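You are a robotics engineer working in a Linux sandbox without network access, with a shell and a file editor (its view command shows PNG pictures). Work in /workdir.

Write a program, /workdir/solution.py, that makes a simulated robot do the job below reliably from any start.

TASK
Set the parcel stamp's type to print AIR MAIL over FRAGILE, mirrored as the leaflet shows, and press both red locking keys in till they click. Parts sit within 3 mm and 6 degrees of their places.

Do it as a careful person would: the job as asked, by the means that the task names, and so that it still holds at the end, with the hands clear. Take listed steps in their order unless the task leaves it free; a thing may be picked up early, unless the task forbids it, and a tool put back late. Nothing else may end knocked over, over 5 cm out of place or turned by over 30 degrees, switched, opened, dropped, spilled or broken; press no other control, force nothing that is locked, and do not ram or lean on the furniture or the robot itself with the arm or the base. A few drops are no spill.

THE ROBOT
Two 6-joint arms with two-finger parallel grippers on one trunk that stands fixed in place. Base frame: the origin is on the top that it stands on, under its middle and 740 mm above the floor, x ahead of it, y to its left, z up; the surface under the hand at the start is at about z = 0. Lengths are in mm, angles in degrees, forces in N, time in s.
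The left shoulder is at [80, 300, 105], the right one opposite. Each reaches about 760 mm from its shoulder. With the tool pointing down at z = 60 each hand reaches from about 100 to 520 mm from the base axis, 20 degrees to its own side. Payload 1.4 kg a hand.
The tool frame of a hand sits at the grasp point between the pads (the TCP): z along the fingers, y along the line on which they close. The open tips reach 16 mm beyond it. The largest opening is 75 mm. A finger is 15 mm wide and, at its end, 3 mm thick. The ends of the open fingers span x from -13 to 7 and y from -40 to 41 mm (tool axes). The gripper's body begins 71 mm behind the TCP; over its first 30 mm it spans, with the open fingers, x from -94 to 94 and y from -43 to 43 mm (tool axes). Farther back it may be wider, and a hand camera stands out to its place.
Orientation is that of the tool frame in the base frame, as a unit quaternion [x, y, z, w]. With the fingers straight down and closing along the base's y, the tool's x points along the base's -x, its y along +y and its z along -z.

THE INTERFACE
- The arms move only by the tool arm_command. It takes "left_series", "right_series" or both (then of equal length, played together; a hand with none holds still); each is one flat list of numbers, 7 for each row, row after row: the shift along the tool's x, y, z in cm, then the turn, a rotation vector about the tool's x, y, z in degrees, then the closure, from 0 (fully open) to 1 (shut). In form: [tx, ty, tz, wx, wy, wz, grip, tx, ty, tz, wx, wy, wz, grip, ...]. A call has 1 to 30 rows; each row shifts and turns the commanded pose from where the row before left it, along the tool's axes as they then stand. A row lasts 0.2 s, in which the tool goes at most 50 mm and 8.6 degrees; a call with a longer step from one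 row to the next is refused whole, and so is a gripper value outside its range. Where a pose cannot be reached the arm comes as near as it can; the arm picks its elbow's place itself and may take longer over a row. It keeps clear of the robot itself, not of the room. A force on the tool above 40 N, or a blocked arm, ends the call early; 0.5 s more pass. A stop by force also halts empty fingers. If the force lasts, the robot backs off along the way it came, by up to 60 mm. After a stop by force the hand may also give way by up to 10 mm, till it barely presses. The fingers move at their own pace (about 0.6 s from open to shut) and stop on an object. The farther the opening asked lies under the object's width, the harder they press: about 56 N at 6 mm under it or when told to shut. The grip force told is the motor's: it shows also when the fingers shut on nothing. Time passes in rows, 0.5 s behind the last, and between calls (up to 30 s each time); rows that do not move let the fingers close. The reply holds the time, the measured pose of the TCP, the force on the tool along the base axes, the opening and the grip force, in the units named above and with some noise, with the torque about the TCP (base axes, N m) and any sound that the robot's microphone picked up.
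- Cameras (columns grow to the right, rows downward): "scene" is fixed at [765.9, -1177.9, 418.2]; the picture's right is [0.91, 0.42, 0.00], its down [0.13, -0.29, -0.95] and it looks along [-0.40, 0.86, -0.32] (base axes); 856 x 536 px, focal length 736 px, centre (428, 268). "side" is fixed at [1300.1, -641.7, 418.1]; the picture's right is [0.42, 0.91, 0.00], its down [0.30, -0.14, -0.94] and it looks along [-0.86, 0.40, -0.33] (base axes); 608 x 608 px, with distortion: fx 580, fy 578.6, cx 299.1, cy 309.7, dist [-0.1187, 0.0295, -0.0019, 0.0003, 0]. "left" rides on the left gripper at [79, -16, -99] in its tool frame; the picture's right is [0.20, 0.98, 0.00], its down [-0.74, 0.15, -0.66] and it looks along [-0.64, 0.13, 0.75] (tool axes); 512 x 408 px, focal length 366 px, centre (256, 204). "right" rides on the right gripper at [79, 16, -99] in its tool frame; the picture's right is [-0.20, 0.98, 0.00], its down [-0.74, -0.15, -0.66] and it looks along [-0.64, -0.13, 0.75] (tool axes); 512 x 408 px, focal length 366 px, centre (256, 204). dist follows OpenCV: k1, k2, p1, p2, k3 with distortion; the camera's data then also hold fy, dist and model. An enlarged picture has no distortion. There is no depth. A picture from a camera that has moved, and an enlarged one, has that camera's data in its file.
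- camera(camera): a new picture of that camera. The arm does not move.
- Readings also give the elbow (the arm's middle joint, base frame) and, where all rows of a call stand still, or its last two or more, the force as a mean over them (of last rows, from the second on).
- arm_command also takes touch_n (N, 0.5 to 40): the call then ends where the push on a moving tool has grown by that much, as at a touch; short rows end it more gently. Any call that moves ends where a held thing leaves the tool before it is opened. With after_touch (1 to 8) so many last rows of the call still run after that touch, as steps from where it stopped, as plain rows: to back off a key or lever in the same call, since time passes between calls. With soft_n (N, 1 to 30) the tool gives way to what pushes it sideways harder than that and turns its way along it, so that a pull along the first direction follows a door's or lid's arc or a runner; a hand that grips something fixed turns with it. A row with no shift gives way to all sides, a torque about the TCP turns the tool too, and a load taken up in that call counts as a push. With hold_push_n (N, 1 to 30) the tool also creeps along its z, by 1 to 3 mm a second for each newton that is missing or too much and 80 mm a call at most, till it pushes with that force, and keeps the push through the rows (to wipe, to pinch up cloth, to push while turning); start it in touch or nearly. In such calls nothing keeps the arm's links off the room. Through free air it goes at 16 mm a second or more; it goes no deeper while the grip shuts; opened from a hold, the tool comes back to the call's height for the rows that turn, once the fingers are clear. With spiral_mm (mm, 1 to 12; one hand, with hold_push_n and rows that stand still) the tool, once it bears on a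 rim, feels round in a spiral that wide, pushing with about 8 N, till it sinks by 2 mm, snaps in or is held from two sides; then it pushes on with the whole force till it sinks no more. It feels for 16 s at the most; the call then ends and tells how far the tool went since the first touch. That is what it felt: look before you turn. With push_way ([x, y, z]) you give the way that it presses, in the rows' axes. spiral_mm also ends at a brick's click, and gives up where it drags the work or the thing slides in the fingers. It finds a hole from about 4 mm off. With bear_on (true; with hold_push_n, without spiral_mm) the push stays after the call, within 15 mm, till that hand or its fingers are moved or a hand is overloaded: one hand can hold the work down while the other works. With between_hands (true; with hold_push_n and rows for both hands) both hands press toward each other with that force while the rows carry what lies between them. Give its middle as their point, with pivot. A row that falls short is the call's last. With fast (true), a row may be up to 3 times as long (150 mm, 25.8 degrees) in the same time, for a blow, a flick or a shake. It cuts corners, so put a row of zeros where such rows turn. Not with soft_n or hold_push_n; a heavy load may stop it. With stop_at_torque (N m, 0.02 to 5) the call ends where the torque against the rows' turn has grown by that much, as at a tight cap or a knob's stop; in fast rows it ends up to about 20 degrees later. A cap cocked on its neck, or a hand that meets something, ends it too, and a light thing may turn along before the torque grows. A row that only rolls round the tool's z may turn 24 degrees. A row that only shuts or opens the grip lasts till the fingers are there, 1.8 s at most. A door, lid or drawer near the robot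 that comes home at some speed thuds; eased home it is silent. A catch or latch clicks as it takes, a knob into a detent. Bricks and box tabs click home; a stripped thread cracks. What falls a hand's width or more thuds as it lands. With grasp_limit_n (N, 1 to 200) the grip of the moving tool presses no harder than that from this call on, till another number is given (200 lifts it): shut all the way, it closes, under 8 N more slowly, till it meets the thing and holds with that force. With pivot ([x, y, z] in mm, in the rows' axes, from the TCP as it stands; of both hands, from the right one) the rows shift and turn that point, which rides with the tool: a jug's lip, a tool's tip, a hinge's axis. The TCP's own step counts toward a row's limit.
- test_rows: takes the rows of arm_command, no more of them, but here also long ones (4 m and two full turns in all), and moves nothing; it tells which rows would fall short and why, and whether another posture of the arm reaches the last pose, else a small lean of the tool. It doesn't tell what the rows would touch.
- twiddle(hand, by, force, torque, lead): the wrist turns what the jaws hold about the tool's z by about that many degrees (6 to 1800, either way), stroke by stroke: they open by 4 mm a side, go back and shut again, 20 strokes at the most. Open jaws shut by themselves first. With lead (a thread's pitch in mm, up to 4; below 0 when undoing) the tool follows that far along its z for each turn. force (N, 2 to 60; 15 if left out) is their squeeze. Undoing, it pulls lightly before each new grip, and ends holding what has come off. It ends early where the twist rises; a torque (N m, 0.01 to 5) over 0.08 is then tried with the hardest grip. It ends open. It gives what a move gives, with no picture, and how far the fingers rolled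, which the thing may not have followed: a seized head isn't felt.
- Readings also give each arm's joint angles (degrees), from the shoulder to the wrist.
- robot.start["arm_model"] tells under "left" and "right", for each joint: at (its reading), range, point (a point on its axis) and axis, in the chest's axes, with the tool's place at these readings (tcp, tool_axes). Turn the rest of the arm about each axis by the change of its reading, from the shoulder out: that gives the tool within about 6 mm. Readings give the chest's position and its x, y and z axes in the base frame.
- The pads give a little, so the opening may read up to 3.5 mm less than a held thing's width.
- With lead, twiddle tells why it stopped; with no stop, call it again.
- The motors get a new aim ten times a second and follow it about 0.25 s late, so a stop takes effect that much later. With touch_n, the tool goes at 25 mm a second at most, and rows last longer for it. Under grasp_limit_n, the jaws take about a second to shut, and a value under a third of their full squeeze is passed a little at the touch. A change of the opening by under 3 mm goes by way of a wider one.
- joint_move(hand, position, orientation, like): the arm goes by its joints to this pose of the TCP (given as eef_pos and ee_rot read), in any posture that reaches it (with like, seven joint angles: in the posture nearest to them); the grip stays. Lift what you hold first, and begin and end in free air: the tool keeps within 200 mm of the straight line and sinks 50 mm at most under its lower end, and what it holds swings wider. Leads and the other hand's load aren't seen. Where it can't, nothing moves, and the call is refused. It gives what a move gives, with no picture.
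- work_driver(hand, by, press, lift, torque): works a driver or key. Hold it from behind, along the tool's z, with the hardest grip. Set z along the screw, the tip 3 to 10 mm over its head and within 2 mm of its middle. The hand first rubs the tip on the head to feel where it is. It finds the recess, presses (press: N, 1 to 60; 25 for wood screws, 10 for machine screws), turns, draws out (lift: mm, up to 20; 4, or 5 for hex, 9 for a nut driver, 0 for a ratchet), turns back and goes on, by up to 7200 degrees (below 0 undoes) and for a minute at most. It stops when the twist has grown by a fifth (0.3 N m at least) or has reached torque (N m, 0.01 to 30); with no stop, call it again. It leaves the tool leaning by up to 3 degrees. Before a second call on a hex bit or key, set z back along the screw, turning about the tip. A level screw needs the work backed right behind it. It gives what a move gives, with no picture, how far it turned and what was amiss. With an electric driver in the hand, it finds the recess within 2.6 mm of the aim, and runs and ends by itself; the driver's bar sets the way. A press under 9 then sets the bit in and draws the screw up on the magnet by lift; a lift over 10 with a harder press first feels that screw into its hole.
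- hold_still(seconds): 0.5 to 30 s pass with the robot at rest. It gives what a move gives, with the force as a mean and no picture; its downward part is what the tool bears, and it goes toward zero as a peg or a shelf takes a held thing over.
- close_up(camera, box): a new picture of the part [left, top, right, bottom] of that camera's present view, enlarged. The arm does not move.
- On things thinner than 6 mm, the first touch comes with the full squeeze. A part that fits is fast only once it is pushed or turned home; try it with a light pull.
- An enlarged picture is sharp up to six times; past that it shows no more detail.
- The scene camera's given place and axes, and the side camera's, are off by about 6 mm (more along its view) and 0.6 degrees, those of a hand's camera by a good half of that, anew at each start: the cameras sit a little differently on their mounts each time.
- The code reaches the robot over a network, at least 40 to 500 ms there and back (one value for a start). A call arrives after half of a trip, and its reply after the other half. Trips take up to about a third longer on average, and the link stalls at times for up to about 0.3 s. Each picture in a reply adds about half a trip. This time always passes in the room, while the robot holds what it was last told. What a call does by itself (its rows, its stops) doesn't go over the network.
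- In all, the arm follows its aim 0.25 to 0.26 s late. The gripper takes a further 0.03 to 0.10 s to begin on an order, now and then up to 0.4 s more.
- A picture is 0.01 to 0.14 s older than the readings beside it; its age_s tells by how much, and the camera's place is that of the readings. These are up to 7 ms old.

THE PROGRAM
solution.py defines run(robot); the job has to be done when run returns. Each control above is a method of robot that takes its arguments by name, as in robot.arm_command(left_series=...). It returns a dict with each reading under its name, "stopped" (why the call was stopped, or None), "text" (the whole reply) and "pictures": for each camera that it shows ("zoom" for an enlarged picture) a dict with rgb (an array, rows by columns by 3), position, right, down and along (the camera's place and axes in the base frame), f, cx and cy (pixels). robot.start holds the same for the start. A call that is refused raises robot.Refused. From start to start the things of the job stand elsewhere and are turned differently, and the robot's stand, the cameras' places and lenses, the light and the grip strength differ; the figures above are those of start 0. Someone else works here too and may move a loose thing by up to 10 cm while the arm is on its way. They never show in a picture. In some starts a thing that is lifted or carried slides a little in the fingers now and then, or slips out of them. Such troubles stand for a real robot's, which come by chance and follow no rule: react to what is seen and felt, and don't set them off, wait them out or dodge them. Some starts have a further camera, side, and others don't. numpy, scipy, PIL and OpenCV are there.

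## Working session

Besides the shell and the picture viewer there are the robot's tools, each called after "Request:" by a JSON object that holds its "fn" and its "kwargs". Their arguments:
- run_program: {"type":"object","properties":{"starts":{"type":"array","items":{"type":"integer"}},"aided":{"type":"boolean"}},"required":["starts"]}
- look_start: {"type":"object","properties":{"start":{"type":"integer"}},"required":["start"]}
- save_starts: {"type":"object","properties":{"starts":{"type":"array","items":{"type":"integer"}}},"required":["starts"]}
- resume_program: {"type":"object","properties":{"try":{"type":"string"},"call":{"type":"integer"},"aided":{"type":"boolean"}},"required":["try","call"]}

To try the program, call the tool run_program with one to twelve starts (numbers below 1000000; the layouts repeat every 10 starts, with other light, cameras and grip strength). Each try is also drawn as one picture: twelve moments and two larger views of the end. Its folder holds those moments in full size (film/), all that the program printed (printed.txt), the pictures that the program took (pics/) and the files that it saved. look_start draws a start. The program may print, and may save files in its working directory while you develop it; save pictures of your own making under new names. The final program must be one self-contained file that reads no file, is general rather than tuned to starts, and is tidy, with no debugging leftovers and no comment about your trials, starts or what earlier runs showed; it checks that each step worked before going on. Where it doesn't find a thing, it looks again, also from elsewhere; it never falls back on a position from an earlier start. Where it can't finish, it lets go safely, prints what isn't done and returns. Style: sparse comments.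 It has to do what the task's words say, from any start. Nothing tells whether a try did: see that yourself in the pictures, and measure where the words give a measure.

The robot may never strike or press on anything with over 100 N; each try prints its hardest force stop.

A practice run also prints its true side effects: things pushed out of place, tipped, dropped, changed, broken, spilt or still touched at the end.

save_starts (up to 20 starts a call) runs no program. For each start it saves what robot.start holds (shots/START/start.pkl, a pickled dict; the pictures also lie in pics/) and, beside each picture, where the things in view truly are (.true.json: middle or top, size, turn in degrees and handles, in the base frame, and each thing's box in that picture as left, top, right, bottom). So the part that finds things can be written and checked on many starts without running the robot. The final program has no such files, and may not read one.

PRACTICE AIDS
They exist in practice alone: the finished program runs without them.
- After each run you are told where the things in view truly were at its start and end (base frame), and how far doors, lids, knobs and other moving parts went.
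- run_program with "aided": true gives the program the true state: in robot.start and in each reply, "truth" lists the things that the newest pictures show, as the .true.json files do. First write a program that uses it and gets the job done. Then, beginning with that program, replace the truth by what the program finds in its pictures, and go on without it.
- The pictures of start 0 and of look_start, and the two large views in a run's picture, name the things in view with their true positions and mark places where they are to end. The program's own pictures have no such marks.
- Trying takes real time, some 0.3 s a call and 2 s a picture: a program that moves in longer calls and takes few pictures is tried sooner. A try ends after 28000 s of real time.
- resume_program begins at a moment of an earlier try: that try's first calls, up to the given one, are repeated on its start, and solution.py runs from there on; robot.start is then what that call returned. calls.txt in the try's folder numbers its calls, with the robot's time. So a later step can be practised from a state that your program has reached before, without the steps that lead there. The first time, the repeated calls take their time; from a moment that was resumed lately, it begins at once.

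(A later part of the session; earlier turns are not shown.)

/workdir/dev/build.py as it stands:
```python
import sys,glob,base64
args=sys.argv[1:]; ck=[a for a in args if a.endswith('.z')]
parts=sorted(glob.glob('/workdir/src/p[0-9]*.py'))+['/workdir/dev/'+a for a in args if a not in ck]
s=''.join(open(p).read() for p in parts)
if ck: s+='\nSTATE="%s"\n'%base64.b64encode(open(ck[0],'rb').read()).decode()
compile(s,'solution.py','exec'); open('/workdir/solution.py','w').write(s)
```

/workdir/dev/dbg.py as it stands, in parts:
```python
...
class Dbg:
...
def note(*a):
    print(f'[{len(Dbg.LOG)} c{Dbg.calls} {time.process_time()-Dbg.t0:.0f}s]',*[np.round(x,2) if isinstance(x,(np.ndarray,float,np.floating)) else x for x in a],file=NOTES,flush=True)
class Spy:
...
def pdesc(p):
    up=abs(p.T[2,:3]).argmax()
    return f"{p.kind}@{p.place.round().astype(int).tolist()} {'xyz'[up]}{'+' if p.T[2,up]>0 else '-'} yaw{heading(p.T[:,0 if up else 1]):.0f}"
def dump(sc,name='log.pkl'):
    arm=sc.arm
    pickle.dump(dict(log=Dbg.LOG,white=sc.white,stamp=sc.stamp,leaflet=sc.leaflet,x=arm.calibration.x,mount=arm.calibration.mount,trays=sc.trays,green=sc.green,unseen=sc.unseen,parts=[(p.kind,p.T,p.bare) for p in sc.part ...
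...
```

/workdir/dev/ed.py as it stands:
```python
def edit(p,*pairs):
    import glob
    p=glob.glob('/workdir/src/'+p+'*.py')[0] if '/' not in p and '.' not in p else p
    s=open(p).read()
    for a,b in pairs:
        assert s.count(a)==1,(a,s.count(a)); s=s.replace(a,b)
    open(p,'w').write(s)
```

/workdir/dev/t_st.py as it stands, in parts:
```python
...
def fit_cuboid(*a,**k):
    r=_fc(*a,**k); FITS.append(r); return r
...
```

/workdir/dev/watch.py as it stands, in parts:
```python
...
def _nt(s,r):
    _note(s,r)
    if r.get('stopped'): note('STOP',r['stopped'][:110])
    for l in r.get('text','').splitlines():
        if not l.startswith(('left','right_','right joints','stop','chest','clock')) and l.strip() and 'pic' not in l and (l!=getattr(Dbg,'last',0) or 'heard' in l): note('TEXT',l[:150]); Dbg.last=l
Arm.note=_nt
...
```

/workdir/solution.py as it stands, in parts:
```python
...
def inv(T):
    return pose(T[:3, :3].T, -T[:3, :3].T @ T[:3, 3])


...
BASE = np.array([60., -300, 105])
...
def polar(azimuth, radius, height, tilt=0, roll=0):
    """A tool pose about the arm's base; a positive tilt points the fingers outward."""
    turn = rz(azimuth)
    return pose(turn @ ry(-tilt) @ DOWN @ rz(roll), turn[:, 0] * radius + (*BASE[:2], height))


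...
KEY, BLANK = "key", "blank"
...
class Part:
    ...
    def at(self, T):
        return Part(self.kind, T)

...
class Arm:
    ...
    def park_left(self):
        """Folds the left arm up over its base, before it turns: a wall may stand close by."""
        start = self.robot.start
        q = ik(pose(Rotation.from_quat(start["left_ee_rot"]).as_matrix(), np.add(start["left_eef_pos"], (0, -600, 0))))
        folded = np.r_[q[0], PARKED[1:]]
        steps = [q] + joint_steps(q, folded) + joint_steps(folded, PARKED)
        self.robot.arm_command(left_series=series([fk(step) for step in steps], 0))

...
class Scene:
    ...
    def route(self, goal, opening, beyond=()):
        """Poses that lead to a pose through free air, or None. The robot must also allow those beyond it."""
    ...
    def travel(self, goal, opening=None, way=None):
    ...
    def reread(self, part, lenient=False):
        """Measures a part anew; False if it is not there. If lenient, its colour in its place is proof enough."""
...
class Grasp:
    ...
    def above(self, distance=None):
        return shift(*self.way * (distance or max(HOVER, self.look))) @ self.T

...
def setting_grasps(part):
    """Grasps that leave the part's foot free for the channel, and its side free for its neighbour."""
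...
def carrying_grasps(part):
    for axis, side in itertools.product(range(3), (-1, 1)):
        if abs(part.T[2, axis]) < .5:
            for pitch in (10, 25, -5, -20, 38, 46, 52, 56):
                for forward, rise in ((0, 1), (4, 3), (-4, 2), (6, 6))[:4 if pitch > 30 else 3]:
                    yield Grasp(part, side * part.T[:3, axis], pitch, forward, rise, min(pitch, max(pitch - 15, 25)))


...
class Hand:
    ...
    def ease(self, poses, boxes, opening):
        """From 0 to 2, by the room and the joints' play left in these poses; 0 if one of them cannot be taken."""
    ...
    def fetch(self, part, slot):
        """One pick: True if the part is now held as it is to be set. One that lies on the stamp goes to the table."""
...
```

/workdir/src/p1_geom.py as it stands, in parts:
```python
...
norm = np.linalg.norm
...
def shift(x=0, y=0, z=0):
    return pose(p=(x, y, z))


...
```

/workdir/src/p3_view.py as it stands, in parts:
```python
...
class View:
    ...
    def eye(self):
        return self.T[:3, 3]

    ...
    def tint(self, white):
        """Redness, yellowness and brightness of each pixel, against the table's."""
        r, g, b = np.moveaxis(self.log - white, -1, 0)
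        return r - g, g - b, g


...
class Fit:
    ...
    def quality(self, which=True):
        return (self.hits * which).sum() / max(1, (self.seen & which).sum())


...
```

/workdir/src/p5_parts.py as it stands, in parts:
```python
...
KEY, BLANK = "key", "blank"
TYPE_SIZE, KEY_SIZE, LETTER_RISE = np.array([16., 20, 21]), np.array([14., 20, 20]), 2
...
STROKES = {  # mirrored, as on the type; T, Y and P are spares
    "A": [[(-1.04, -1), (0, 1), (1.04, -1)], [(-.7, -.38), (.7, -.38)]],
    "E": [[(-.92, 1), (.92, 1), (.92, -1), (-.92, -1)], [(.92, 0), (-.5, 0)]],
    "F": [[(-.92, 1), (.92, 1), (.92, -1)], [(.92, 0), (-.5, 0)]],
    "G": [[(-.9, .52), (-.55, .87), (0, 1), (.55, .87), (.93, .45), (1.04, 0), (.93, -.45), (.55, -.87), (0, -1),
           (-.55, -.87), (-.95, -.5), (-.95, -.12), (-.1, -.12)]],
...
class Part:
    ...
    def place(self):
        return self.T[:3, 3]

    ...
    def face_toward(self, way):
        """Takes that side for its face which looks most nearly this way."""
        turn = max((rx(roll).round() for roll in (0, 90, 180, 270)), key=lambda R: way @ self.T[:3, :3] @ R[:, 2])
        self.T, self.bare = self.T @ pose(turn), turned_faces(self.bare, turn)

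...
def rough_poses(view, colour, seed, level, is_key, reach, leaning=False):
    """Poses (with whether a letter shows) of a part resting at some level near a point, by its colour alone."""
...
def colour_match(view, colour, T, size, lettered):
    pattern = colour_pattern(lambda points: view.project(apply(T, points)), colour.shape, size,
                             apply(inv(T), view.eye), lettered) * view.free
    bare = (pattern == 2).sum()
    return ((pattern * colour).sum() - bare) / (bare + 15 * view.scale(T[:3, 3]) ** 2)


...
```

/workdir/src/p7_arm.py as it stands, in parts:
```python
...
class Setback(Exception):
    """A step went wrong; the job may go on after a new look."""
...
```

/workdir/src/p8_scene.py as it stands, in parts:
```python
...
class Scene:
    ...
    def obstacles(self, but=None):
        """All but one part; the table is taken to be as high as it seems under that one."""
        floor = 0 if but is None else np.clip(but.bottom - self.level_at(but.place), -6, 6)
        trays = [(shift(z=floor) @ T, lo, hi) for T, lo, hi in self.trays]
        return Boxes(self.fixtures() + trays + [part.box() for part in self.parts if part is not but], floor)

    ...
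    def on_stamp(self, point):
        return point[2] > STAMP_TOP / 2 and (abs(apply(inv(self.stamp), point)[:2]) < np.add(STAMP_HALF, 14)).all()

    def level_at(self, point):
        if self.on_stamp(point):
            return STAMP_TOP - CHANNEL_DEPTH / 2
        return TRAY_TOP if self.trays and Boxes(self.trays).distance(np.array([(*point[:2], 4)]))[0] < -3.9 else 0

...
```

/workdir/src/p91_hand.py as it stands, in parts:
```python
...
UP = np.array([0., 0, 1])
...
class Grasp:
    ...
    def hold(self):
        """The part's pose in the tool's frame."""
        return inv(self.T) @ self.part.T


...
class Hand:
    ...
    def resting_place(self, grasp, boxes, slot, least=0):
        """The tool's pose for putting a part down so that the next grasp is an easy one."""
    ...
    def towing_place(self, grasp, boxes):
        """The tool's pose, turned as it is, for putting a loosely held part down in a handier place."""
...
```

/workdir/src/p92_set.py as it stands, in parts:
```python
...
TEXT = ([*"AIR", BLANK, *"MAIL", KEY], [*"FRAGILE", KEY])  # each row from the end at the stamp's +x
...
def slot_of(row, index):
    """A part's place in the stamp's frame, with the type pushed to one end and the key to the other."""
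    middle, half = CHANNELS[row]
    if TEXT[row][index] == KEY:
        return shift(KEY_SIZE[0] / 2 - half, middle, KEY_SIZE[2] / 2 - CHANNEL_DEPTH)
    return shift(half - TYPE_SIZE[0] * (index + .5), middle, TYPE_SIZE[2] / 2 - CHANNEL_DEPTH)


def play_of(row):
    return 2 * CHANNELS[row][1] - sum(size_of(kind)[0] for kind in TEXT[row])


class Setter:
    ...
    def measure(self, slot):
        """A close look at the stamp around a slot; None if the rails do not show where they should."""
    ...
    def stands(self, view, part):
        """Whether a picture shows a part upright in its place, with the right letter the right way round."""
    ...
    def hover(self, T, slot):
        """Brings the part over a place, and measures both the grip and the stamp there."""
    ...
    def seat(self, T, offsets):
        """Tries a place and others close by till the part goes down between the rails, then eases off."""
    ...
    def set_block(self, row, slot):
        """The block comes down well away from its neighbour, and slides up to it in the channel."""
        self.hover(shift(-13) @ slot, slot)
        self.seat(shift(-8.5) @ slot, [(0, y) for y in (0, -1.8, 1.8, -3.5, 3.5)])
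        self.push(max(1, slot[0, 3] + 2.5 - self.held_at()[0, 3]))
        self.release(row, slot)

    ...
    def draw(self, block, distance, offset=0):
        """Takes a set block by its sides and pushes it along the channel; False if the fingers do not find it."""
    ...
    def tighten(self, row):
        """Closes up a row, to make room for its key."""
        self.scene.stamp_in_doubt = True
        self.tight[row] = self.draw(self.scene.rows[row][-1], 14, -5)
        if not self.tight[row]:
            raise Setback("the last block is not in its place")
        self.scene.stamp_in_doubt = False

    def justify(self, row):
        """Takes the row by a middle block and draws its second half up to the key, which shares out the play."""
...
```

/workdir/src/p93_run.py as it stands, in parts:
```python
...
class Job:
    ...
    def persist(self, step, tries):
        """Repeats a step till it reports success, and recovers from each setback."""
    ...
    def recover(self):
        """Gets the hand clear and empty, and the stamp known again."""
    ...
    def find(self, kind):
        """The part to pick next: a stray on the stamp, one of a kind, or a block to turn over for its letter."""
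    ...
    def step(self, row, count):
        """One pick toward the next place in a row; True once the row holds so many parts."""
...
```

View /workdir/v/a.png

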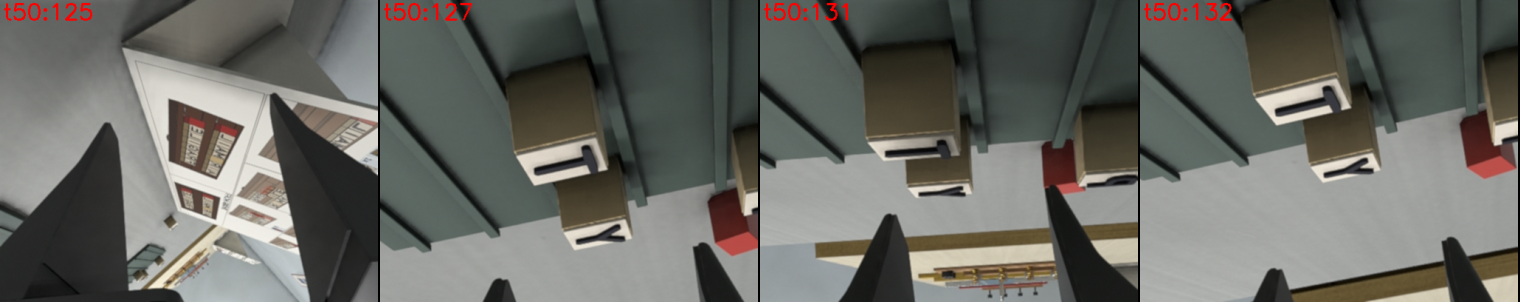

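```bash
cd /workdir/runs; cat */notes.txt */printed.txt 2>/dev/null | grep -o "heard.*" | sort | uniq -c; grep -B7 -A12 "heard: pop" 049_start66/notes.txt | grep -v "head pan" | cut -c1-140; for s in 52 53 61 64 65 69; do echo == $s; grep -E "heard|lock " 049_start$s/notes.txt | cut -c1-100; done
```

```text
      3 heard: pop
     28 heard: snap
[142 c540 58s] reread True key@[372, -429, 9] z+ yaw26 -1.7
[143 c544 58s] check_hold 1.64 18.8 [-0.6  0.5 19.7] [-1. -0. 90.]
[144 c548 59s] check_hold 1.3 18.8 [-0.4  0.5 19.6] [ 0.  0. 90.]
[145 c549 59s] measure True 0.72 [-0.5  0.7  1.3] -44.77 side+1
[145 c554 59s] slide -62.4 [-62.1  18.4  14.9] F [-1. -1. -1.]
[145 c558 59s] press [-62.4  20. ] h 1.06 [-61.8  18.9] F 3.4
[145 c560 59s] TEXT heard: snap
[145 c561 59s] TEXT heard: pop
[145 c564 59s] push -5.84 went [-3.16  0.17 -0.36] calls 5 F [-0. -1.  1.]
[146 c567 60s] measure True 0.84 [-0.5  0.4  0.9] -44.54 side+1
[146 c567 60s] stands key True [1.3 0.2 0. ] q 0.75
[147 c571 60s] measure True 0.89 [0.5 0.3 0.7] -44.62 side+1
[147 c581 60s] push -4.2 went [-2.5   0.01  0.04] calls 4 F [-2. -3.  0.]
[147 c583 60s] justify True
[147 c583 60s] find F F@[411, -120, 11] z+ yaw-134
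[147 c584 61s] plan F rank1 final=False b0.00 p10>10 o32 e2.0 look9
[148 c587 61s] reread True F@[412, -122, 11] z+ yaw-134 -0.1
[149 c588 62s] reread True G@[364, -115, 13] z+ yaw57 2.0
[150 c590 62s] plan F rank1 final=False b0.00 p10>10 o32 e2.0 look9
[151 c593 63s] reread True F@[412, -123, 12] z+ yaw-135 0.9
== 52
[149 c574 58s] TEXT heard: snap
[149 c575 58s] lock True (0, -0.5)
[270 c1185 257s] TEXT heard: snap
[270 c1186 257s] lock True (1, -0.5)
== 53
[135 c511 56s] TEXT heard: snap
[135 c512 56s] lock True (0, -0.5)
[227 c980 134s] TEXT heard: snap
[227 c981 134s] lock True (1, -0.5)
== 61
[159 c610 100s] TEXT heard: snap
[159 c611 100s] lock True (0, -0.5)
[267 c1143 170s] TEXT heard: snap
[267 c1144 170s] lock True (1, -0.5)
== 64
[153 c593 90s] TEXT heard: snap
[153 c594 90s] lock True (0, -0.5)
[250 c1062 128s] TEXT heard: snap
[250 c1063 128s] lock True (1, -0.5)
== 65
[195 c726 118s] TEXT heard: snap
[195 c727 118s] lock True (0, -0.5)
[310 c1274 261s] TEXT heard: snap
[310 c1275 261s] lock True (1, -0.5)
== 69
[146 c568 59s] TEXT heard: snap
[146 c569 59s] lock True (0, -0.5)
[237 c1006 100s] TEXT heard: snap
[237 c1007 100s] lock True (1, -0.5)
```

```bash
cd /workdir; ls v | head -40; python3 -c "
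import cv2
a=cv2.imread('runs/049_start66/film.png'); print(a.shape)
"; ls runs/049_start66/film | head -20; grep -il leaflet dev/*.py | head -30
```

```text
a.png
b.png
sc0.png
sc1.png
sc2.png
(1000, 1280, 3)
00_0s.png
01_57s.png
02_114s.png
03_165s.png
04_259s.png
05_398s.png
06_612s.png
07_797s.png
08_985s.png
09_1157s.png
10_1427s.png
11_1708s.png
dev/dbg.py
dev/e10.py
dev/e7.py
dev/e8.py
dev/e9.py
dev/t_cal.py
dev/t_far8.py
dev/t_plan.py
```

```bash
cd /workdir; python3 -c "
import cv2,numpy as np,glob
print(glob.glob('start0/pics/*'))
for f in sorted(glob.glob('runs/00[1-4]*/pics/*zoom*.png'))[:30]: print(f)
a=cv2.imread('runs/049_start66/film/02_114s.png'); print(a.shape)
"
```

```text
['start0/pics/000_scene.png', 'start0/pics/000_left.json', 'start0/pics/000_left.png', 'start0/pics/000_scene.json', 'start0/pics/000_right.png', 'start0/pics/000_side.json', 'start0/pics/000_right.json', 'start0/pics/000_side.png']
runs/003_start9/pics/001_zoom.png
runs/003_start9/pics/002_zoom.png
runs/003_start9/pics/004_zoom.png
runs/003_start9/pics/007_zoom.png
(400, 640, 3)
```

```bash
cd /workdir; python3 -c "
import cv2,numpy as np,glob
F=sorted(glob.glob('runs/003_start9/pics/*zoom*.png'))
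I=[cv2.imread(f) for f in F]; print([i.shape for i in I])
I=[cv2.resize(i,(760,int(760*i.shape[0]/i.shape[1]))) for i in I]; h=max(i.shape[0] for i in I)
I=[cv2.copyMakeBorder(i,0,h-i.shape[0],0,0,0) for i in I]
cv2.imwrite('v/a.png',np.vstack([np.hstack(I[:2]),np.hstack(I[2:])]))
"
```

```text
[(536, 856, 3), (536, 856, 3), (536, 856, 3), (536, 856, 3)]
```

View /workdir/v/a.png

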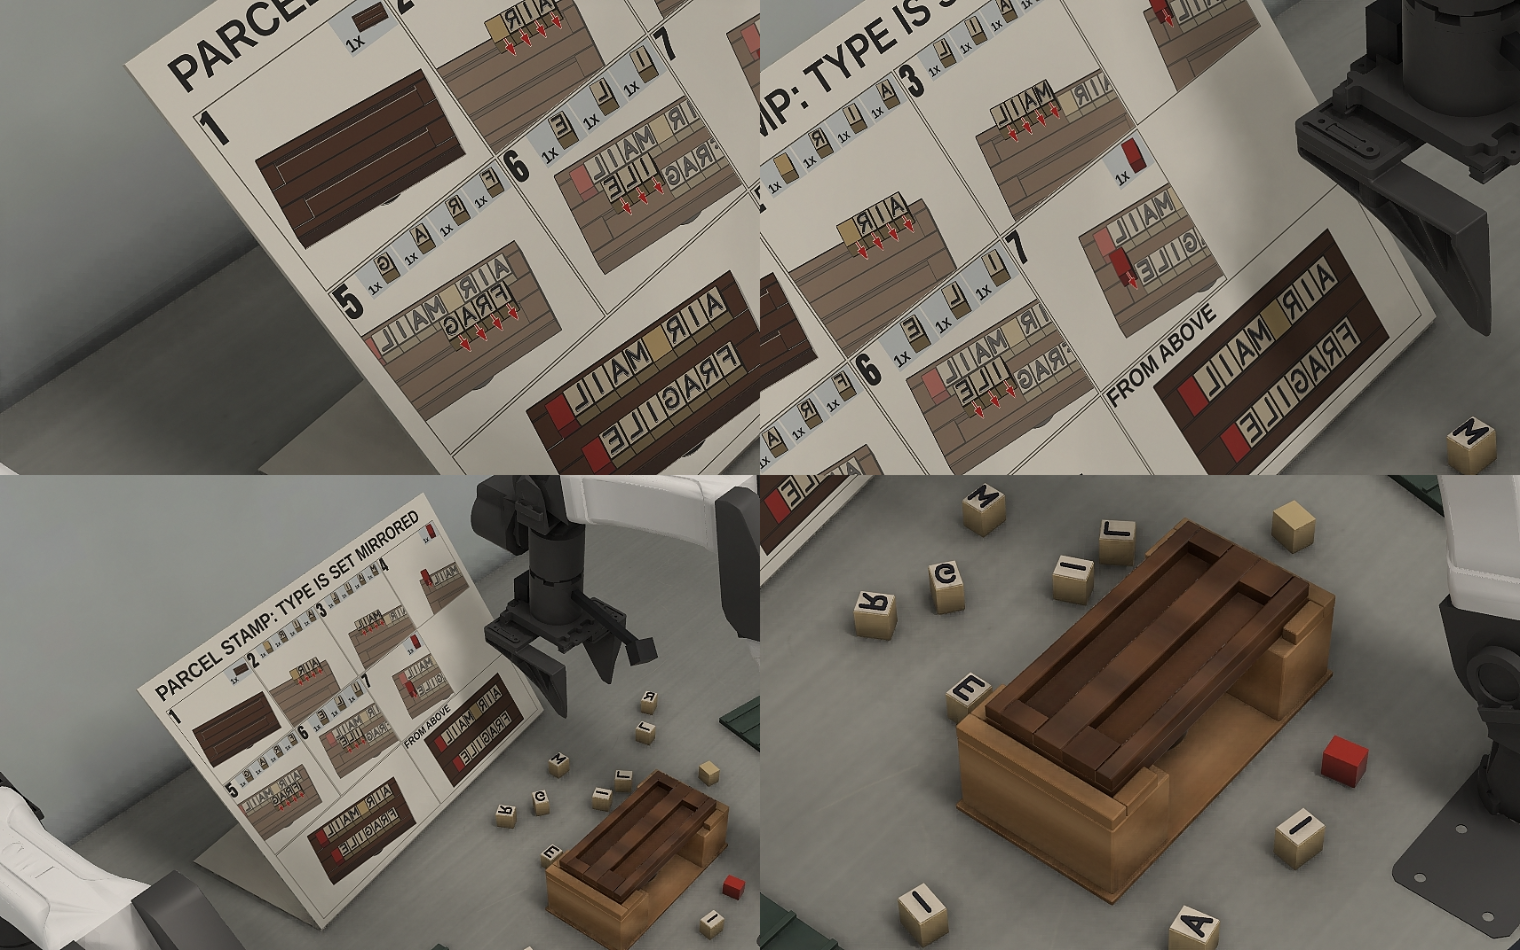

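```bash
cd /workdir/dev; cat ed.py; sed -n 1,22p ../src/p1_geom.py; cat > /tmp/e1.py <<'E'
import sys; sys.path.insert(0,'/workdir/dev')
from ed import edit
edit('p7',
('''        self.robot, self.clicks = robot, 0
''','''        self.robot, self.clicks, self.latched = robot, 0, False
'''),
('''        self.clicks += any(sound in reply.get("text", "").lower() for sound in ("click", "snap"))
''','''        for sound in re.findall("snap|click|pop", "".join(re.findall("heard.*", reply.get("text", "")))):
            self.latched = sound != "pop"  # a key that is still held may spring out again
            self.clicks += self.latched
'''))
edit('p1',('import math\n','import math\nimport re\n'))
edit('p92',
('''        self.tight = [False] * len(TEXT)
''','''        self.row, self.tight = 0, False  # the row in work, and whether it is closed up
'''),
('''    def set_block(self, row, slot):''','''    def set_block(self, slot):'''),
('''self.held_at()[0, 3]))
        self.release(row, slot)

    def set_key(self, row, slot):''','''self.held_at()[0, 3]))
        self.release(slot)

    def set_key(self, slot):'''),
('''        self.tight[row] = False
        self.hover(shift(-9) @ slot, shift(play_of(row) + .8) @ slot)
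        self.seat(shift(play_of(row)) @ slot,''','''        self.tight = False
        self.hover(shift(-9) @ slot, shift(play_of(self.row) + .8) @ slot)
        self.seat(shift(play_of(self.row)) @ slot,'''),
('''        self.release(row, slot)

    def release(self, row, slot):
        """Lets go, and counts the part as set if it is seen to stand in its place."""''','''        self.release(slot)

    def release(self, slot):
        """Lets go, and makes sure that the part stands in its place; if that does not show, a review will tell."""'''),
('''        scene.rows[row].append(part)''','''        self.line.append(part)'''),
('''            if self.stands(self.measure(slot), part):''','''            if self.arm.latched or self.stands(self.measure(slot), part):'''),
('''        scene.rows[row].pop()
        raise Setback("the part does not stand in the channel")''','''        raise Setback("the part is not seen to stand in the channel")'''),
('''    def held_at(self):''','''    @property
    def line(self):
        return self.scene.rows[self.row]

    def held_at(self):'''),
('''    def tighten(self, row):
        """Closes up a row, to make room for its key."""''','''    def tighten(self):
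        """Closes up the row, to make room for its key."""'''),
('''        self.tight[row] = self.draw(self.scene.rows[row][-1], 14, -5)
        if not self.tight[row]:''','''        self.tight = self.draw(self.line[-1], 14, -5)
        if not self.tight:'''),
('''    def justify(self, row):''','''    def justify(self):'''),
('''        half = self.scene.rows[row][4:-1]
        if not self.draw(half[0], -play_of(row) - 1):''','''        half, play = self.line[4:-1], play_of(self.row)
        if not self.draw(half[0], -play - 1):'''),
('''shift(-play_of(row)) @ block.T''','''shift(-play) @ block.T'''),
('''        """Finds the stamp again, how far its open row still stands, and what lies loose on it."""
        scene = self.scene
        row, standing = next((row for row in scene.rows if row and row[-1].kind != KEY), []), set()
        for looks in (1, 2, 3):''','''        """Finds the stamp again, how far the row in work still stands, and what lies loose on it."""
        scene, row = self.scene, self.line
        standing = set(row if self.arm.latched else ())
        for _ in range(4):'''),
('''    def lock(self, row, along):
        """Presses on the key with the shut fingertips; True if it clicks."""
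        arm, key = self.arm, self.scene.rows[row][-1]''','''    def lock(self, along):
        """Presses on the key with the shut fingertips; True if it has clicked and stays in."""
        arm, key = self.arm, self.line[-1]'''),
('''        return arm.clicks > heard''','''        return arm.latched'''),
('''part_colours(view, self.scene.white)[part.kind == KEY], part.kind in STROKES
        others''','''part_colours(view, self.scene.white, shaded=True)[part.kind == KEY], part.kind in STROKES
        others'''),
)
edit('p93',
('''    def step(self, row, count):
        """One pick toward the next place in a row; True once the row holds so many parts."""
        scene = self.scene
        index = len(scene.rows[row])
        kind, slot = TEXT[row][index], slot_of(row, index)
        part, heard = self.find(kind), self.arm.clicks
        if len(scene.rows[row]) < index or''','''    def step(self, count):
        """One pick toward the next place in the row; True once the row holds so many parts."""
        scene, setter, index = self.scene, self.setter, len(self.setter.line)
        if index == count:
            return True
        kind, slot = TEXT[setter.row][index], slot_of(setter.row, index)
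        part = self.find(kind)
        if len(setter.line) < index or'''),
('''not self.setter.tight[row] and not scene.on_stamp(part.place):
            self.setter.tighten(row)''','''not setter.tight and not scene.on_stamp(part.place):
            setter.tighten()'''),
('''                (self.setter.set_key if kind == KEY else self.setter.set_block)(row, slot)
            self.locked[row] = kind == KEY and self.arm.clicks > heard
''','''                (setter.set_key if kind == KEY else setter.set_block)(slot)
'''),
('''        return len(scene.rows[row]) == count

    def lock(self, row):
        self.locked[row] = self.locked[row] or any(self.setter.lock(row, along) for along in (-.5, 2, -3))
        return self.locked[row]
''','''        return len(setter.line) == count
'''),
('''        for row, text in enumerate(TEXT):
            for count, kind in enumerate(text, 1):
                if not self.persist(lambda: self.step(row, count), 30):''','''        for row, text in enumerate(TEXT):
            self.setter.row, self.arm.latched = row, False
            for count, kind in enumerate(text, 1):
                if not self.persist(lambda: self.step(count), 30):'''),
('''self.persist(lambda: self.setter.justify(row), 3):''','''self.persist(self.setter.justify, 3):'''),
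('''            self.persist(lambda: self.lock(row), 3)''','''            self.locked[row] = self.persist(lambda: any(map(self.setter.lock, (-.5, 2, -3))), 3)'''),
('''                part.face_toward(UP)
''','''                part.face_toward(UP if len(unseen) else -part.T[:3, 2])  # if it was turned, it stood on that side
'''),
)
edit('p8',
('''    def obstacles(self, but=None):
        """All but one part; the table is taken to be as high as it seems under that one."""
        floor = 0 if but is None else np.clip(but.bottom - self.level_at(but.place), -6, 6)''',
'''    def obstacles(self, but=None, near=True):
        """All but one part; near that one, the table is taken to be as high as it seems under it."""
        floor = np.clip(but.bottom - self.level_at(but.place), -6, 6) if but and near else 0'''),
('''read_part(view, self.white, point, level, is_key, bool(expected))''','''read_part(view, self.white, point, level, is_key, expected)'''),
('''read_part(view, self.white, point, level, is_key, bool(expected), leaning=True)''','''read_part(view, self.white, point, level, is_key, expected, leaning=True)'''),
('''norm(other.place - reading.place) < 10 for''','''norm((other.place - reading.place)[:2]) < 10 for'''),
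)
edit('p91',
('''                grasp.rest = self.towing_place(grasp, boxes) if grasp.loose else self.resting_place(grasp, boxes, slot)''',
'''                grasp.rest = self.towing_place(grasp, boxes) if grasp.loose else self.resting_place(grasp, part, slot)'''),
('''    def resting_place(self, grasp, boxes, slot, least=0):''','''    def resting_place(self, grasp, part, slot, least=0):'''),
('''        hold, best = grasp.hold(), (least, None)
''','''        hold, boxes, best = grasp.hold(), self.scene.obstacles(part, near=False), (least, None)
'''),
('''        scene, grasp = self.scene, self.grasp
        rest = self.resting_place(grasp, scene.obstacles(), slot, least=-1)''','''        rest = self.resting_place(self.grasp, self.scene.held, slot, least=-1)'''),
)
edit('p5',
('''def part_colours(view, white, sheen=False):
    """How much each pixel looks like a block's bare side, and like a key; with `sheen`, a pink rim counts as key."""
    red, yellow, _ = view.tint(white)
    tan = np.clip((yellow - .07) / .08, 0, 1) * np.clip((.6 * yellow + .08 - red) / .06, 0, 1)
''','''def part_colours(view, white, sheen=False, shaded=False):
    """How much each pixel looks like a block's bare side, and like a key. Gloss and the stamp's shade tint them."""
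    red, yellow, _ = view.tint(white)
    reddest = np.minimum(yellow + .02, .5 * yellow + .17) if shaded else .6 * yellow + .08
    tan = np.clip((yellow - .07) / .08, 0, 1) * np.clip((reddest - red) / .06, 0, 1)
'''),
('''def read_part(view, white, seed, level, is_key, expected, leaning=False):''','''def track_letter(view, colour, block):
    """The best fit of a lettered block that lies much as it did. This needs none of its sides in sight."""
    fits = [fit_cuboid(view, colour, shift(x, y) @ block.T, TYPE_SIZE, True)
            for x, y in itertools.product(range(-10, 11, 5), repeat=2)]
    return max(fits, key=lambda fit: fit.quality() + colour_match(view, colour, fit.T, TYPE_SIZE, True)).T


def read_part(view, white, seed, level, is_key, expected, leaning=False):'''),
('''    best, found = (1.15, .9)[expected] + .2 * leaning, None
    for T, lettered in rough_poses(view, colour, seed, level, is_key, 12 if expected else 16, leaning):
''','''    best, found = (.9 if expected else 1.15) + .2 * leaning, None
    poses = [(*rough, 0) for rough in rough_poses(view, colour, seed, level, is_key, 12 if expected else 16, leaning)]
    if expected and expected.kind in STROKES and not leaning:
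        poses.append((track_letter(view, colour, expected), True, .15))
    for T, lettered, bonus in poses:
'''),
('''        if score > best and fit.seen''','''        score += bonus
        if score > best and fit.seen'''),
)
E
python3 /tmp/e1.py; grep -n "local" ../src/*.py | head
```

```text
def edit(p,*pairs):
    import glob
    p=glob.glob('/workdir/src/'+p+'*.py')[0] if '/' not in p and '.' not in p else p
    s=open(p).read()
    for a,b in pairs:
        assert s.count(a)==1,(a,s.count(a)); s=s.replace(a,b)
    open(p,'w').write(s)
"""Sets a parcel stamp's type to AIR MAIL over FRAGILE and locks both rows, with the right arm."""
import contextlib
import copy
import itertools
import math

import cv2
import numpy as np
from scipy.optimize import differential_evolution, least_squares
from scipy.spatial.transform import Rotation

norm = np.linalg.norm


# ---------------------------------------------------------------- geometry

def rot(vector):
    return cv2.Rodrigues(np.radians(np.asarray(vector, float)))[0]


def rotvec(R):
    return np.degrees(Rotation.from_matrix(R[:3, :3]).as_rotvec())
../src/p3_view.py:145:            local, along, dark = dots(model(apply(inv(T), view.eye)), step)
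../src/p3_view.py:147:                view, apply(T, local), along @ T[:3, :3].T, dark @ T[:3, :3].T, reach, colour)
../src/p3_view.py:149:                points = apply(T, local)
../src/p3_view.py:158:        self.T, self.along, self.seen, self.local = T, along, seen, local
```

```bash
cd /workdir/dev; sed -i 's/self\.line\b\([^(]\)/self.lineup\1/g; s/setter\.line\b/setter.lineup/g; s/    def line(self):/    def lineup(self):/; s/self\.line$/self.lineup/' ../src/p92_set.py ../src/p93_run.py; grep -n "lineup" ../src/p9*.py | cut -c1-140; sed -i 's/self.T, self.along, self.seen, self.local = T, along, seen, local/self.T, self.along, self.seen = T, along, seen/' ../src/p3_view.py; sed -i "s/^watch(Setter,'lock'.*/watch(Setter,'lock',lambda s,r,*a:(str(r),a,s.arm.force.round()))/; s/l.startswith(('left',/l.startswith(('head','left',/" watch.py
cat > e27.py <<'E'


def run(robot):
    job=Job(Spy(robot)); job.arm.park_left(); job.arm.line(polar(0,300,170,5)); job.persist(job.survey,3)
    sc,arm,hand=job.scene,job.arm,job.hand; slot=sc.stamp@slot_of(0,4); D=[]
    globals()['find_foot']=lambda view,white,part: part.T
    try:
      def handy(ps): return min(ps,key=lambda p:abs(norm(p.place-BASE)-340))
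      blank=handy([p for p in sc.parts if p.kind is None and abs(p.T[2,0])<.5]); blank.kind=BLANK
      for part in (blank,handy([p for p in sc.parts if p.kind==KEY])):
        part.face_toward(UP); Q=np.eye(4)
        for state in range(4):
            true=part.T@Q; note('=====',pdesc(part.at(true)))
            boxes=sc.obstacles(part); up=part.at(part.T.copy()); up.face_toward(UP)
            gs=[g for g in list(setting_grasps(up))+list(carrying_grasps(up)) if g.pitch>0 and hand.ease(g.poses(),boxes,40)]
            gs=[gs[i] for i in sc.rng.permutation(len(gs))]; gs.sort(key=lambda g:not g.final); gs=gs[:3]+gs[-4:]
            for i,g in enumerate(gs):
                T=g.above(45 if i%2 else 16); way=sc.route(T,40)
                if not way: continue
                sc.travel(T,40,way)
                if sc.reread(part): D.append(dict(n=len(Dbg.LOG),kind=part.kind,T=part.T@Q))
            if state==3: break
            true=part.T@Q; n=true[:3,2]
            part.face_toward(-n if state==1 else np.cross(n,true[:3,0])*(1 if state==0 else -1)); Q=inv(part.T)@true
            for k in range(4):
                try: hand.fetch(part,slot); break
                except job.troubles as e: note('!! SETBACK',e); job.recover()
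    finally: dump(sc); pickle.dump(D,open('feet.pkl','wb')); print('END',len(D))
E
python3 build.py dbg.py watch.py e27.py; python3 -m pyflakes ../solution.py | head
```

```text
../src/p92_set.py:32:    def lineup(self):
../src/p92_set.py:188:        self.lineup.append(part)
../src/p92_set.py:231:        self.tight = self.draw(self.lineup[-1], 14, -5)
../src/p92_set.py:238:        half, play = self.lineup[4:-1], play_of(self.row)
../src/p92_set.py:247:        scene, row = self.scene, self.lineup
../src/p92_set.py:262:        arm, key = self.arm, self.lineup[-1]
../src/p93_run.py:94:        scene, setter, index = self.scene, self.setter, len(self.setter.lineup)
../src/p93_run.py:99:        if len(setter.lineup) < index or part.setbacks and scene.examine(part) and part not in scene.parts:
../src/p93_run.py:109:        return len(setter.lineup) == count
python3.13: No module named pyflakes
```

Request:
{"fn": "run_program", "kwargs": {"starts": [50,64,69]}}

```text
start 50: the program ran to its end; ended at 649 s after 477 calls; force stops 0; side effects: none; picture: runs/050_start50/film.png
truly, at the start (base frame, mm): letter a type block middle [100.0, -38.0, 12.0], turned -82.0 degrees; letter a type block middle [325.0, 181.0, 12.0], turned 74.0 degrees; letter a type block middle [253.0, -107.0, 21.0], turned -69.0 degrees; letter i type block middle [236.0, -297.0, 12.0], turned 5.0 degrees; letter i type block middle [384.0, -64.0, 12.0], turned 125.0 degrees; letter i type block middle [363.0, -385.0, 12.0], turned 8.0 degrees; letter r type block middle [736.0, -264.0, 12.0], turned -28.0 degrees; letter r type block middle [354.0, -463.0, 12.0], turned 149.0 degrees; blank type block middle [416.0, -588.0, 11.0], turned -126.0 degrees; letter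 m type block middle [330.0, -331.0, 12.0], turned 155.0 degrees; letter l type block middle [457.0, -196.0, 12.0], turned -30.0 degrees; letter l type block middle [612.0, -231.0, 12.0], turned -49.0 degrees; letter f type block middle [64.0, -161.0, 12.0], turned -7.0 degrees; letter g type block middle [65.0, -82.0, 12.0], turned -13.0 degrees; letter e type block middle [142.0, 84.0, 12.0], turned -81.0 degrees; locking key middle [508.0, -342.0, 10.0], turned -2.0 degrees
truly, at the end (base frame, mm): letter a type block middle [100.0, -38.0, 12.0], turned -82.0 degrees; letter a type block middle [325.0, 181.0, 12.0], turned 74.0 degrees; letter a type block middle [253.0, -107.0, 21.0], turned -69.0 degrees; letter i type block middle [236.0, -297.0, 12.0], turned 5.0 degrees; letter i type block middle [384.0, -64.0, 12.0], turned 125.0 degrees; letter i type block middle [363.0, -385.0, 12.0], turned 8.0 degrees; letter r type block middle [736.0, -264.0, 12.0], turned -28.0 degrees; letter r type block middle [354.0, -463.0, 12.0], turned 149.0 degrees; blank type block middle [416.0, -588.0, 11.0], turned -126.0 degrees; letter m type block middle [330.0, -331.0, 12.0], turned 155.0 degrees; letter l type block middle [457.0, -196.0, 12.0], turned -30.0 degrees; letter l type block middle [612.0, -231.0, 12.0], turned -49.0 degrees; letter f type block middle [64.0, -161.0, 12.0], turned -7.0 degrees; letter g type block middle [65.0, -82.0, 12.0], turned -13.0 degrees; letter e type block middle [142.0, 84.0, 12.0], turned -81.0 degrees; locking key middle [268.0, -438.0, 7.0], turned -113.0 degrees
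END 35

start 64: the program ran to its end; ended at 517 s after 395 calls; force stops 0; side effects: none; picture: runs/050_start64/film.png
truly, at the start (base frame, mm): letter a type block middle [498.0, -216.0, 12.0], turned -64.0 degrees; letter a type block middle [438.0, -171.0, 12.0], turned 53.0 degrees; letter a type block middle [553.0, -229.0, 12.0], turned 66.0 degrees; letter i type block middle [260.0, -195.0, 12.0], turned 177.0 degrees; letter i type block middle [179.0, -217.0, 12.0], turned -110.0 degrees; letter i type block middle [110.0, -216.0, 12.0], turned -132.0 degrees; letter r type block middle [534.0, -371.0, 12.0], turned 110.0 degrees; letter r type block middle [329.0, -327.0, 12.0], turned -49.0 degrees; blank type block middle [784.0, -253.0, 11.0], turned -161.0 degrees; letter m type block middle [461.0, -495.0, 12.0], turned -28.0 degrees; letter l type block middle [314.0, -131.0, 12.0], turned 163.0 degrees; letter l type block middle [547.0, -290.0, 12.0], turned -179.0 degrees; letter f type block middle [139.0, 69.0, 12.0], turned -7.0 degrees; letter g type block middle [498.0, -90.0, 12.0], turned 147.0 degrees; letter e type block middle [210.0, -297.0, 12.0], turned 179.0 degrees; locking key middle [756.0, -370.0, 10.0], turned 81.0 degrees
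truly, at the end (base frame, mm): letter a type block middle [498.0, -216.0, 12.0], turned -64.0 degrees; letter a type block middle [553.0, -229.0, 12.0], turned 66.0 degrees; letter i type block middle [260.0, -195.0, 12.0], turned 177.0 degrees; letter i type block middle [179.0, -217.0, 12.0], turned -110.0 degrees; letter i type block middle [110.0, -216.0, 12.0], turned -132.0 degrees; letter r type block middle [534.0, -371.0, 12.0], turned 110.0 degrees; letter r type block middle [329.0, -327.0, 12.0], turned -49.0 degrees; blank type block middle [460.0, -119.0, 11.0], turned 130.0 degrees; letter m type block middle [461.0, -495.0, 12.0], turned -28.0 degrees; letter l type block middle [314.0, -131.0, 12.0], turned 163.0 degrees; letter l type block middle [547.0, -290.0, 12.0], turned -179.0 degrees; letter f type block middle [139.0, 69.0, 12.0], turned -7.0 degrees; letter e type block middle [210.0, -297.0, 12.0], turned 179.0 degrees; locking key middle [756.0, -370.0, 10.0], turned 81.0 degrees; locking key middle [341.0, -419.0, 10.0], turned -151.0 degrees; parcel stamp middle [385.0, -251.0, 42.0], turned -45.0 degrees
END 33

start 69: the program ran to its end; ended at 477 s after 443 calls; force stops 0; side effects: ts key0 is still touched; picture: runs/050_start69/film.png
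truly, at the start (base frame, mm): letter a type block middle [130.0, -19.0, 12.0], turned 118.0 degrees; letter a type block middle [145.0, -104.0, 12.0], turned -80.0 degrees; letter a type block middle [125.0, 140.0, 12.0], turned -94.0 degrees; letter i type block middle [259.0, -32.0, 12.0], turned -105.0 degrees; letter i type block middle [139.0, -186.0, 12.0], turned -10.0 degrees; letter i type block middle [346.0, -262.0, 12.0], turned 112.0 degrees; letter r type block middle [417.0, -172.0, 12.0], turned 118.0 degrees; letter r type block middle [409.0, -438.0, 12.0], turned -162.0 degrees; blank type block middle [272.0, -376.0, 11.0], turned -107.0 degrees; letter m type block middle [425.0, -276.0, 12.0], turned 177.0 degrees; letter l type block middle [377.0, -388.0, 12.0], turned 99.0 degrees; letter l type block middle [345.0, -302.0, 12.0], turned 123.0 degrees; letter f type block middle [255.0, 226.0, 12.0], turned 100.0 degrees; letter g type block middle [400.0, -214.0, 12.0], turned 54.0 degrees; letter e type block middle [333.0, -155.0, 12.0], turned -2.0 degrees; locking key middle [274.0, -552.0, 19.0], turned -27.0 degrees
truly, at the end (base frame, mm): letter a type block middle [130.0, -19.0, 12.0], turned 118.0 degrees; letter a type block middle [145.0, -104.0, 12.0], turned -80.0 degrees; letter a type block middle [125.0, 140.0, 12.0], turned -94.0 degrees; letter i type block middle [139.0, -186.0, 12.0], turned -10.0 degrees; letter i type block middle [346.0, -262.0, 12.0], turned 112.0 degrees; letter r type block middle [417.0, -172.0, 12.0], turned 118.0 degrees; letter r type block middle [409.0, -438.0, 12.0], turned -162.0 degrees; blank type block middle [294.0, -373.0, 11.0], turned -174.0 degrees; letter m type block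 middle [425.0, -276.0, 12.0], turned 177.0 degrees; letter l type block middle [377.0, -388.0, 12.0], turned 99.0 degrees; letter l type block middle [345.0, -302.0, 12.0], turned 123.0 degrees; letter f type block middle [255.0, 226.0, 12.0], turned 100.0 degrees; letter g type block middle [400.0, -214.0, 12.0], turned 54.0 degrees; letter e type block middle [333.0, -155.0, 12.0], turned -2.0 degrees; locking key middle [324.0, -426.0, 53.0], turned -27.0 degrees; locking key middle [149.0, -243.0, 10.0], turned -83.0 degrees
END 48
```

```bash
cd /workdir/runs; for s in 50 64 69; do echo == $s; grep -E "=====|SETBACK|put_down|reread False|STOP" 050_start$s/notes.txt | cut -c1-110; done; grep -m1 survey 050_start50/notes.txt | cut -c1-900
```

```text
== 50
[71 c170 23s] ===== blank@[350, -468, 11] z+ yaw148
[79 c195 28s] reread False R@[351, -466, 11] y- yaw148 0.7
[80 c196 28s] !! SETBACK the part is not where it was
[81 c201 29s] reread False R@[351, -466, 11] y- yaw148 0.7
[82 c202 29s] !! SETBACK the part is not where it was
[86 c210 31s] !! SETBACK the part is not where it was
[87 c215 32s] reread False R@[350, -467, 11] z+ yaw149 0.6
[88 c216 32s] !! SETBACK the part is not where it was
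[88 c217 32s] ===== R@[350, -467, 11] y+ yaw149
[89 c220 33s] reread False R@[350, -467, 11] z+ yaw149 0.6
[90 c223 34s] reread False R@[350, -467, 11] z+ yaw149 0.6
[91 c226 34s] reread False R@[350, -467, 11] z+ yaw149 0.6
[92 c229 35s] reread False R@[350, -467, 11] z+ yaw149 0.6
[93 c232 36s] reread False R@[350, -467, 11] z+ yaw149 0.6
[94 c235 36s] reread False R@[350, -467, 11] z+ yaw149 0.6
[95 c238 37s] reread False R@[350, -467, 11] z+ yaw149 0.6
[96 c242 38s] reread False R@[350, -467, 11] y- yaw149 1.1
[97 c243 38s] !! SETBACK the part is not where it was
[98 c248 39s] reread False R@[350, -467, 11] y- yaw149 1.1
[99 c249 39s] !! SETBACK the part is not where it was
[100 c254 40s] reread False R@[350, -467, 11] y- yaw149 1.1
[101 c255 40s] !! SETBACK the part is not where it was
[102 c260 41s] reread False R@[350, -467, 11] y- yaw149 1.1
[103 c261 41s] !! SETBACK the part is not where it was
[103 c262 41s] ===== R@[350, -467, 11] y+ yaw149
[104 c265 42s] reread False R@[350, -467, 11] y- yaw149 1.1
[105 c268 43s] reread False R@[350, -467, 11] y- yaw149 1.1
[106 c271 44s] reread False R@[350, -467, 11] y- yaw149 1.1
[107 c274 45s] reread False R@[350, -467, 11] y- yaw149 1.1
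[108 c277 45s] reread False R@[350, -467, 11] y- yaw149 1.1
[109 c280 46s] reread False R@[350, -467, 11] y- yaw149 1.1
[110 c283 47s] reread False R@[350, -467, 11] y- yaw149 1.1
[111 c287 48s] reread False R@[350, -467, 11] z- yaw149 0.6
[112 c288 48s] !! SETBACK the part is not where it was
[113 c293 49s] reread False R@[350, -467, 11] z- yaw149 0.6
[114 c294 49s] !! SETBACK the part is not where it was
[115 c299 50s] reread False R@[350, -467, 11] z- yaw149 0.6
[117 c301 51s] !! SETBACK the part is not where it was
[118 c306 52s] reread False R@[350, -467, 11] z- yaw149 0.6
[120 c308 52s] !! SETBACK the part is not where it was
[120 c309 52s] ===== R@[350, -467, 11] y+ yaw149
[121 c312 53s] reread False R@[350, -467, 11] z- yaw149 0.6
[122 c315 54s] reread False R@[350, -467, 11] z- yaw149 0.6
[123 c318 55s] reread False R@[350, -467, 11] z- yaw149 0.6
[124 c321 55s] reread False R@[350, -467, 11] z- yaw149 0.6
[125 c324 56s] reread False R@[350, -467, 11] z- yaw149 0.6
[126 c327 56s] reread False R@[350, -467, 11] z- yaw149 0.6
[127 c330 57s] reread False R@[350, -467, 11] z- yaw149 0.6
[127 c330 57s] ===== key@[507, -345, 10] z+ yaw-2
[139 c371 60s] put_down key@[285, -419, 10] y- yaw12
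[139 c371 60s] ===== key@[285, -419, 10] z+ yaw12
[151 c413 63s] put_down key@[217, -416, 7] x- yaw164
[151 c413 63s] ===== key@[217, -416, 7] x- yaw-16
[163 c455 67s] put_down key@[263, -444, 7] x- yaw-112
[163 c455 67s] ===== key@[263, -444, 7] x- yaw-22
== 64
[68 c155 21s] ===== blank@[788, -247, 11] z+ yaw19
[71 c170 31s] ===== blank@[732, -279, 18] z+ yaw20
[74 c191 46s] put_down blank@[659, -253, 11] z- yaw20
[74 c191 46s] ===== blank@[659, -253, 11] z+ yaw20
[85 c230 51s] put_down blank@[381, -81, 10] y+ yaw-50
[85 c230 51s] ===== blank@[381, -81, 10] z+ yaw-50
[86 c234 52s] reread False blank@[381, -81, 10] y+ yaw-50 0.0
[87 c237 52s] reread False blank@[381, -81, 10] y+ yaw-50 0.0
[88 c240 52s] reread False blank@[381, -81, 10] y+ yaw-50 0.0
[89 c243 52s] reread False blank@[381, -81, 10] y+ yaw-50 0.0
[90 c246 53s] reread False blank@[381, -81, 10] y+ yaw-50 0.0
[91 c249 53s] reread False blank@[381, -81, 10] y+ yaw-50 0.0
[92 c253 53s] reread False blank@[381, -81, 10] y+ yaw-50 0.0
[92 c253 53s] ===== key@[355, -406, 10] z+ yaw9
[104 c293 56s] put_down key@[357, -409, 10] y- yaw39
[104 c293 56s] ===== key@[357, -409, 10] z+ yaw39
[116 c333 59s] put_down key@[289, -396, 10] y- yaw-170
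[116 c333 59s] ===== key@[289, -396, 10] y+ yaw-170
[121 c348 60s] reread False key@[286, -390, 6] z+ yaw-1 -3.8
[128 c374 62s] put_down key@[338, -418, 10] y- yaw30
[128 c374 62s] ===== key@[338, -418, 10] z- yaw30
== 69
[68 c163 22s] ===== blank@[295, -377, 11] z+ yaw73
[81 c219 31s] put_down blank@[311, -373, 10] y- yaw74
[81 c219 31s] ===== blank@[311, -373, 10] z+ yaw74
[93 c263 36s] put_down blank@[359, -422, 10] y- yaw-16
[93 c263 36s] ===== blank@[359, -422, 10] y+ yaw-16
[105 c304 41s] put_down blank@[311, -373, 10] y- yaw-12
[105 c304 41s] ===== blank@[311, -373, 10] z- yaw-12
[112 c325 44s] ===== key@[295, -555, 20] z+ yaw153
[125 c367 47s] put_down key@[359, -420, 10] y- yaw168
[125 c367 47s] ===== key@[359, -420, 10] z+ yaw168
[137 c407 50s] put_down key@[358, -421, 10] y+ yaw154
[137 c407 50s] ===== key@[358, -421, 10] y- yaw154
[148 c443 51s] ===== key@[8, 1, 15] y+ yaw0
[71 c170 23s] survey M@[327, -334, 11] z+ yaw155 I@[360, -389, 11] z+ yaw8 None@[350, -468, 11] z+ yaw148 None@[413, -597, 10] y+ yaw52 None@[644, -479, 11] z+ yaw134 Y@[679, -514, 11] z+ yaw-45 A@[251, -109, 21] z+ yaw-70 I@[384, -65, 11] z+ yaw124 F@[60, -163, 11] z+ yaw-7 G@[63, -82, 11] z+ yaw-14 A@[98, -37, 11] z+ yaw-83 E@[143, 86, 11] z+ yaw-83 P@[702, -462, 20] z+ yaw-46 key@[507, -345, 10] z+ yaw-2 key@[741, -511, 10] z+ yaw64 L@[609, -236, 11] z+ yaw-50 R@[734, -271, 11] z+ yaw-29 A@[327, 181, 11] z+ yaw73 I@[232, -301, 11] z+ yaw5 L@[456, -201, 11] z+ yaw-30 Y@[667, -499, 20] z+ yaw-46
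```

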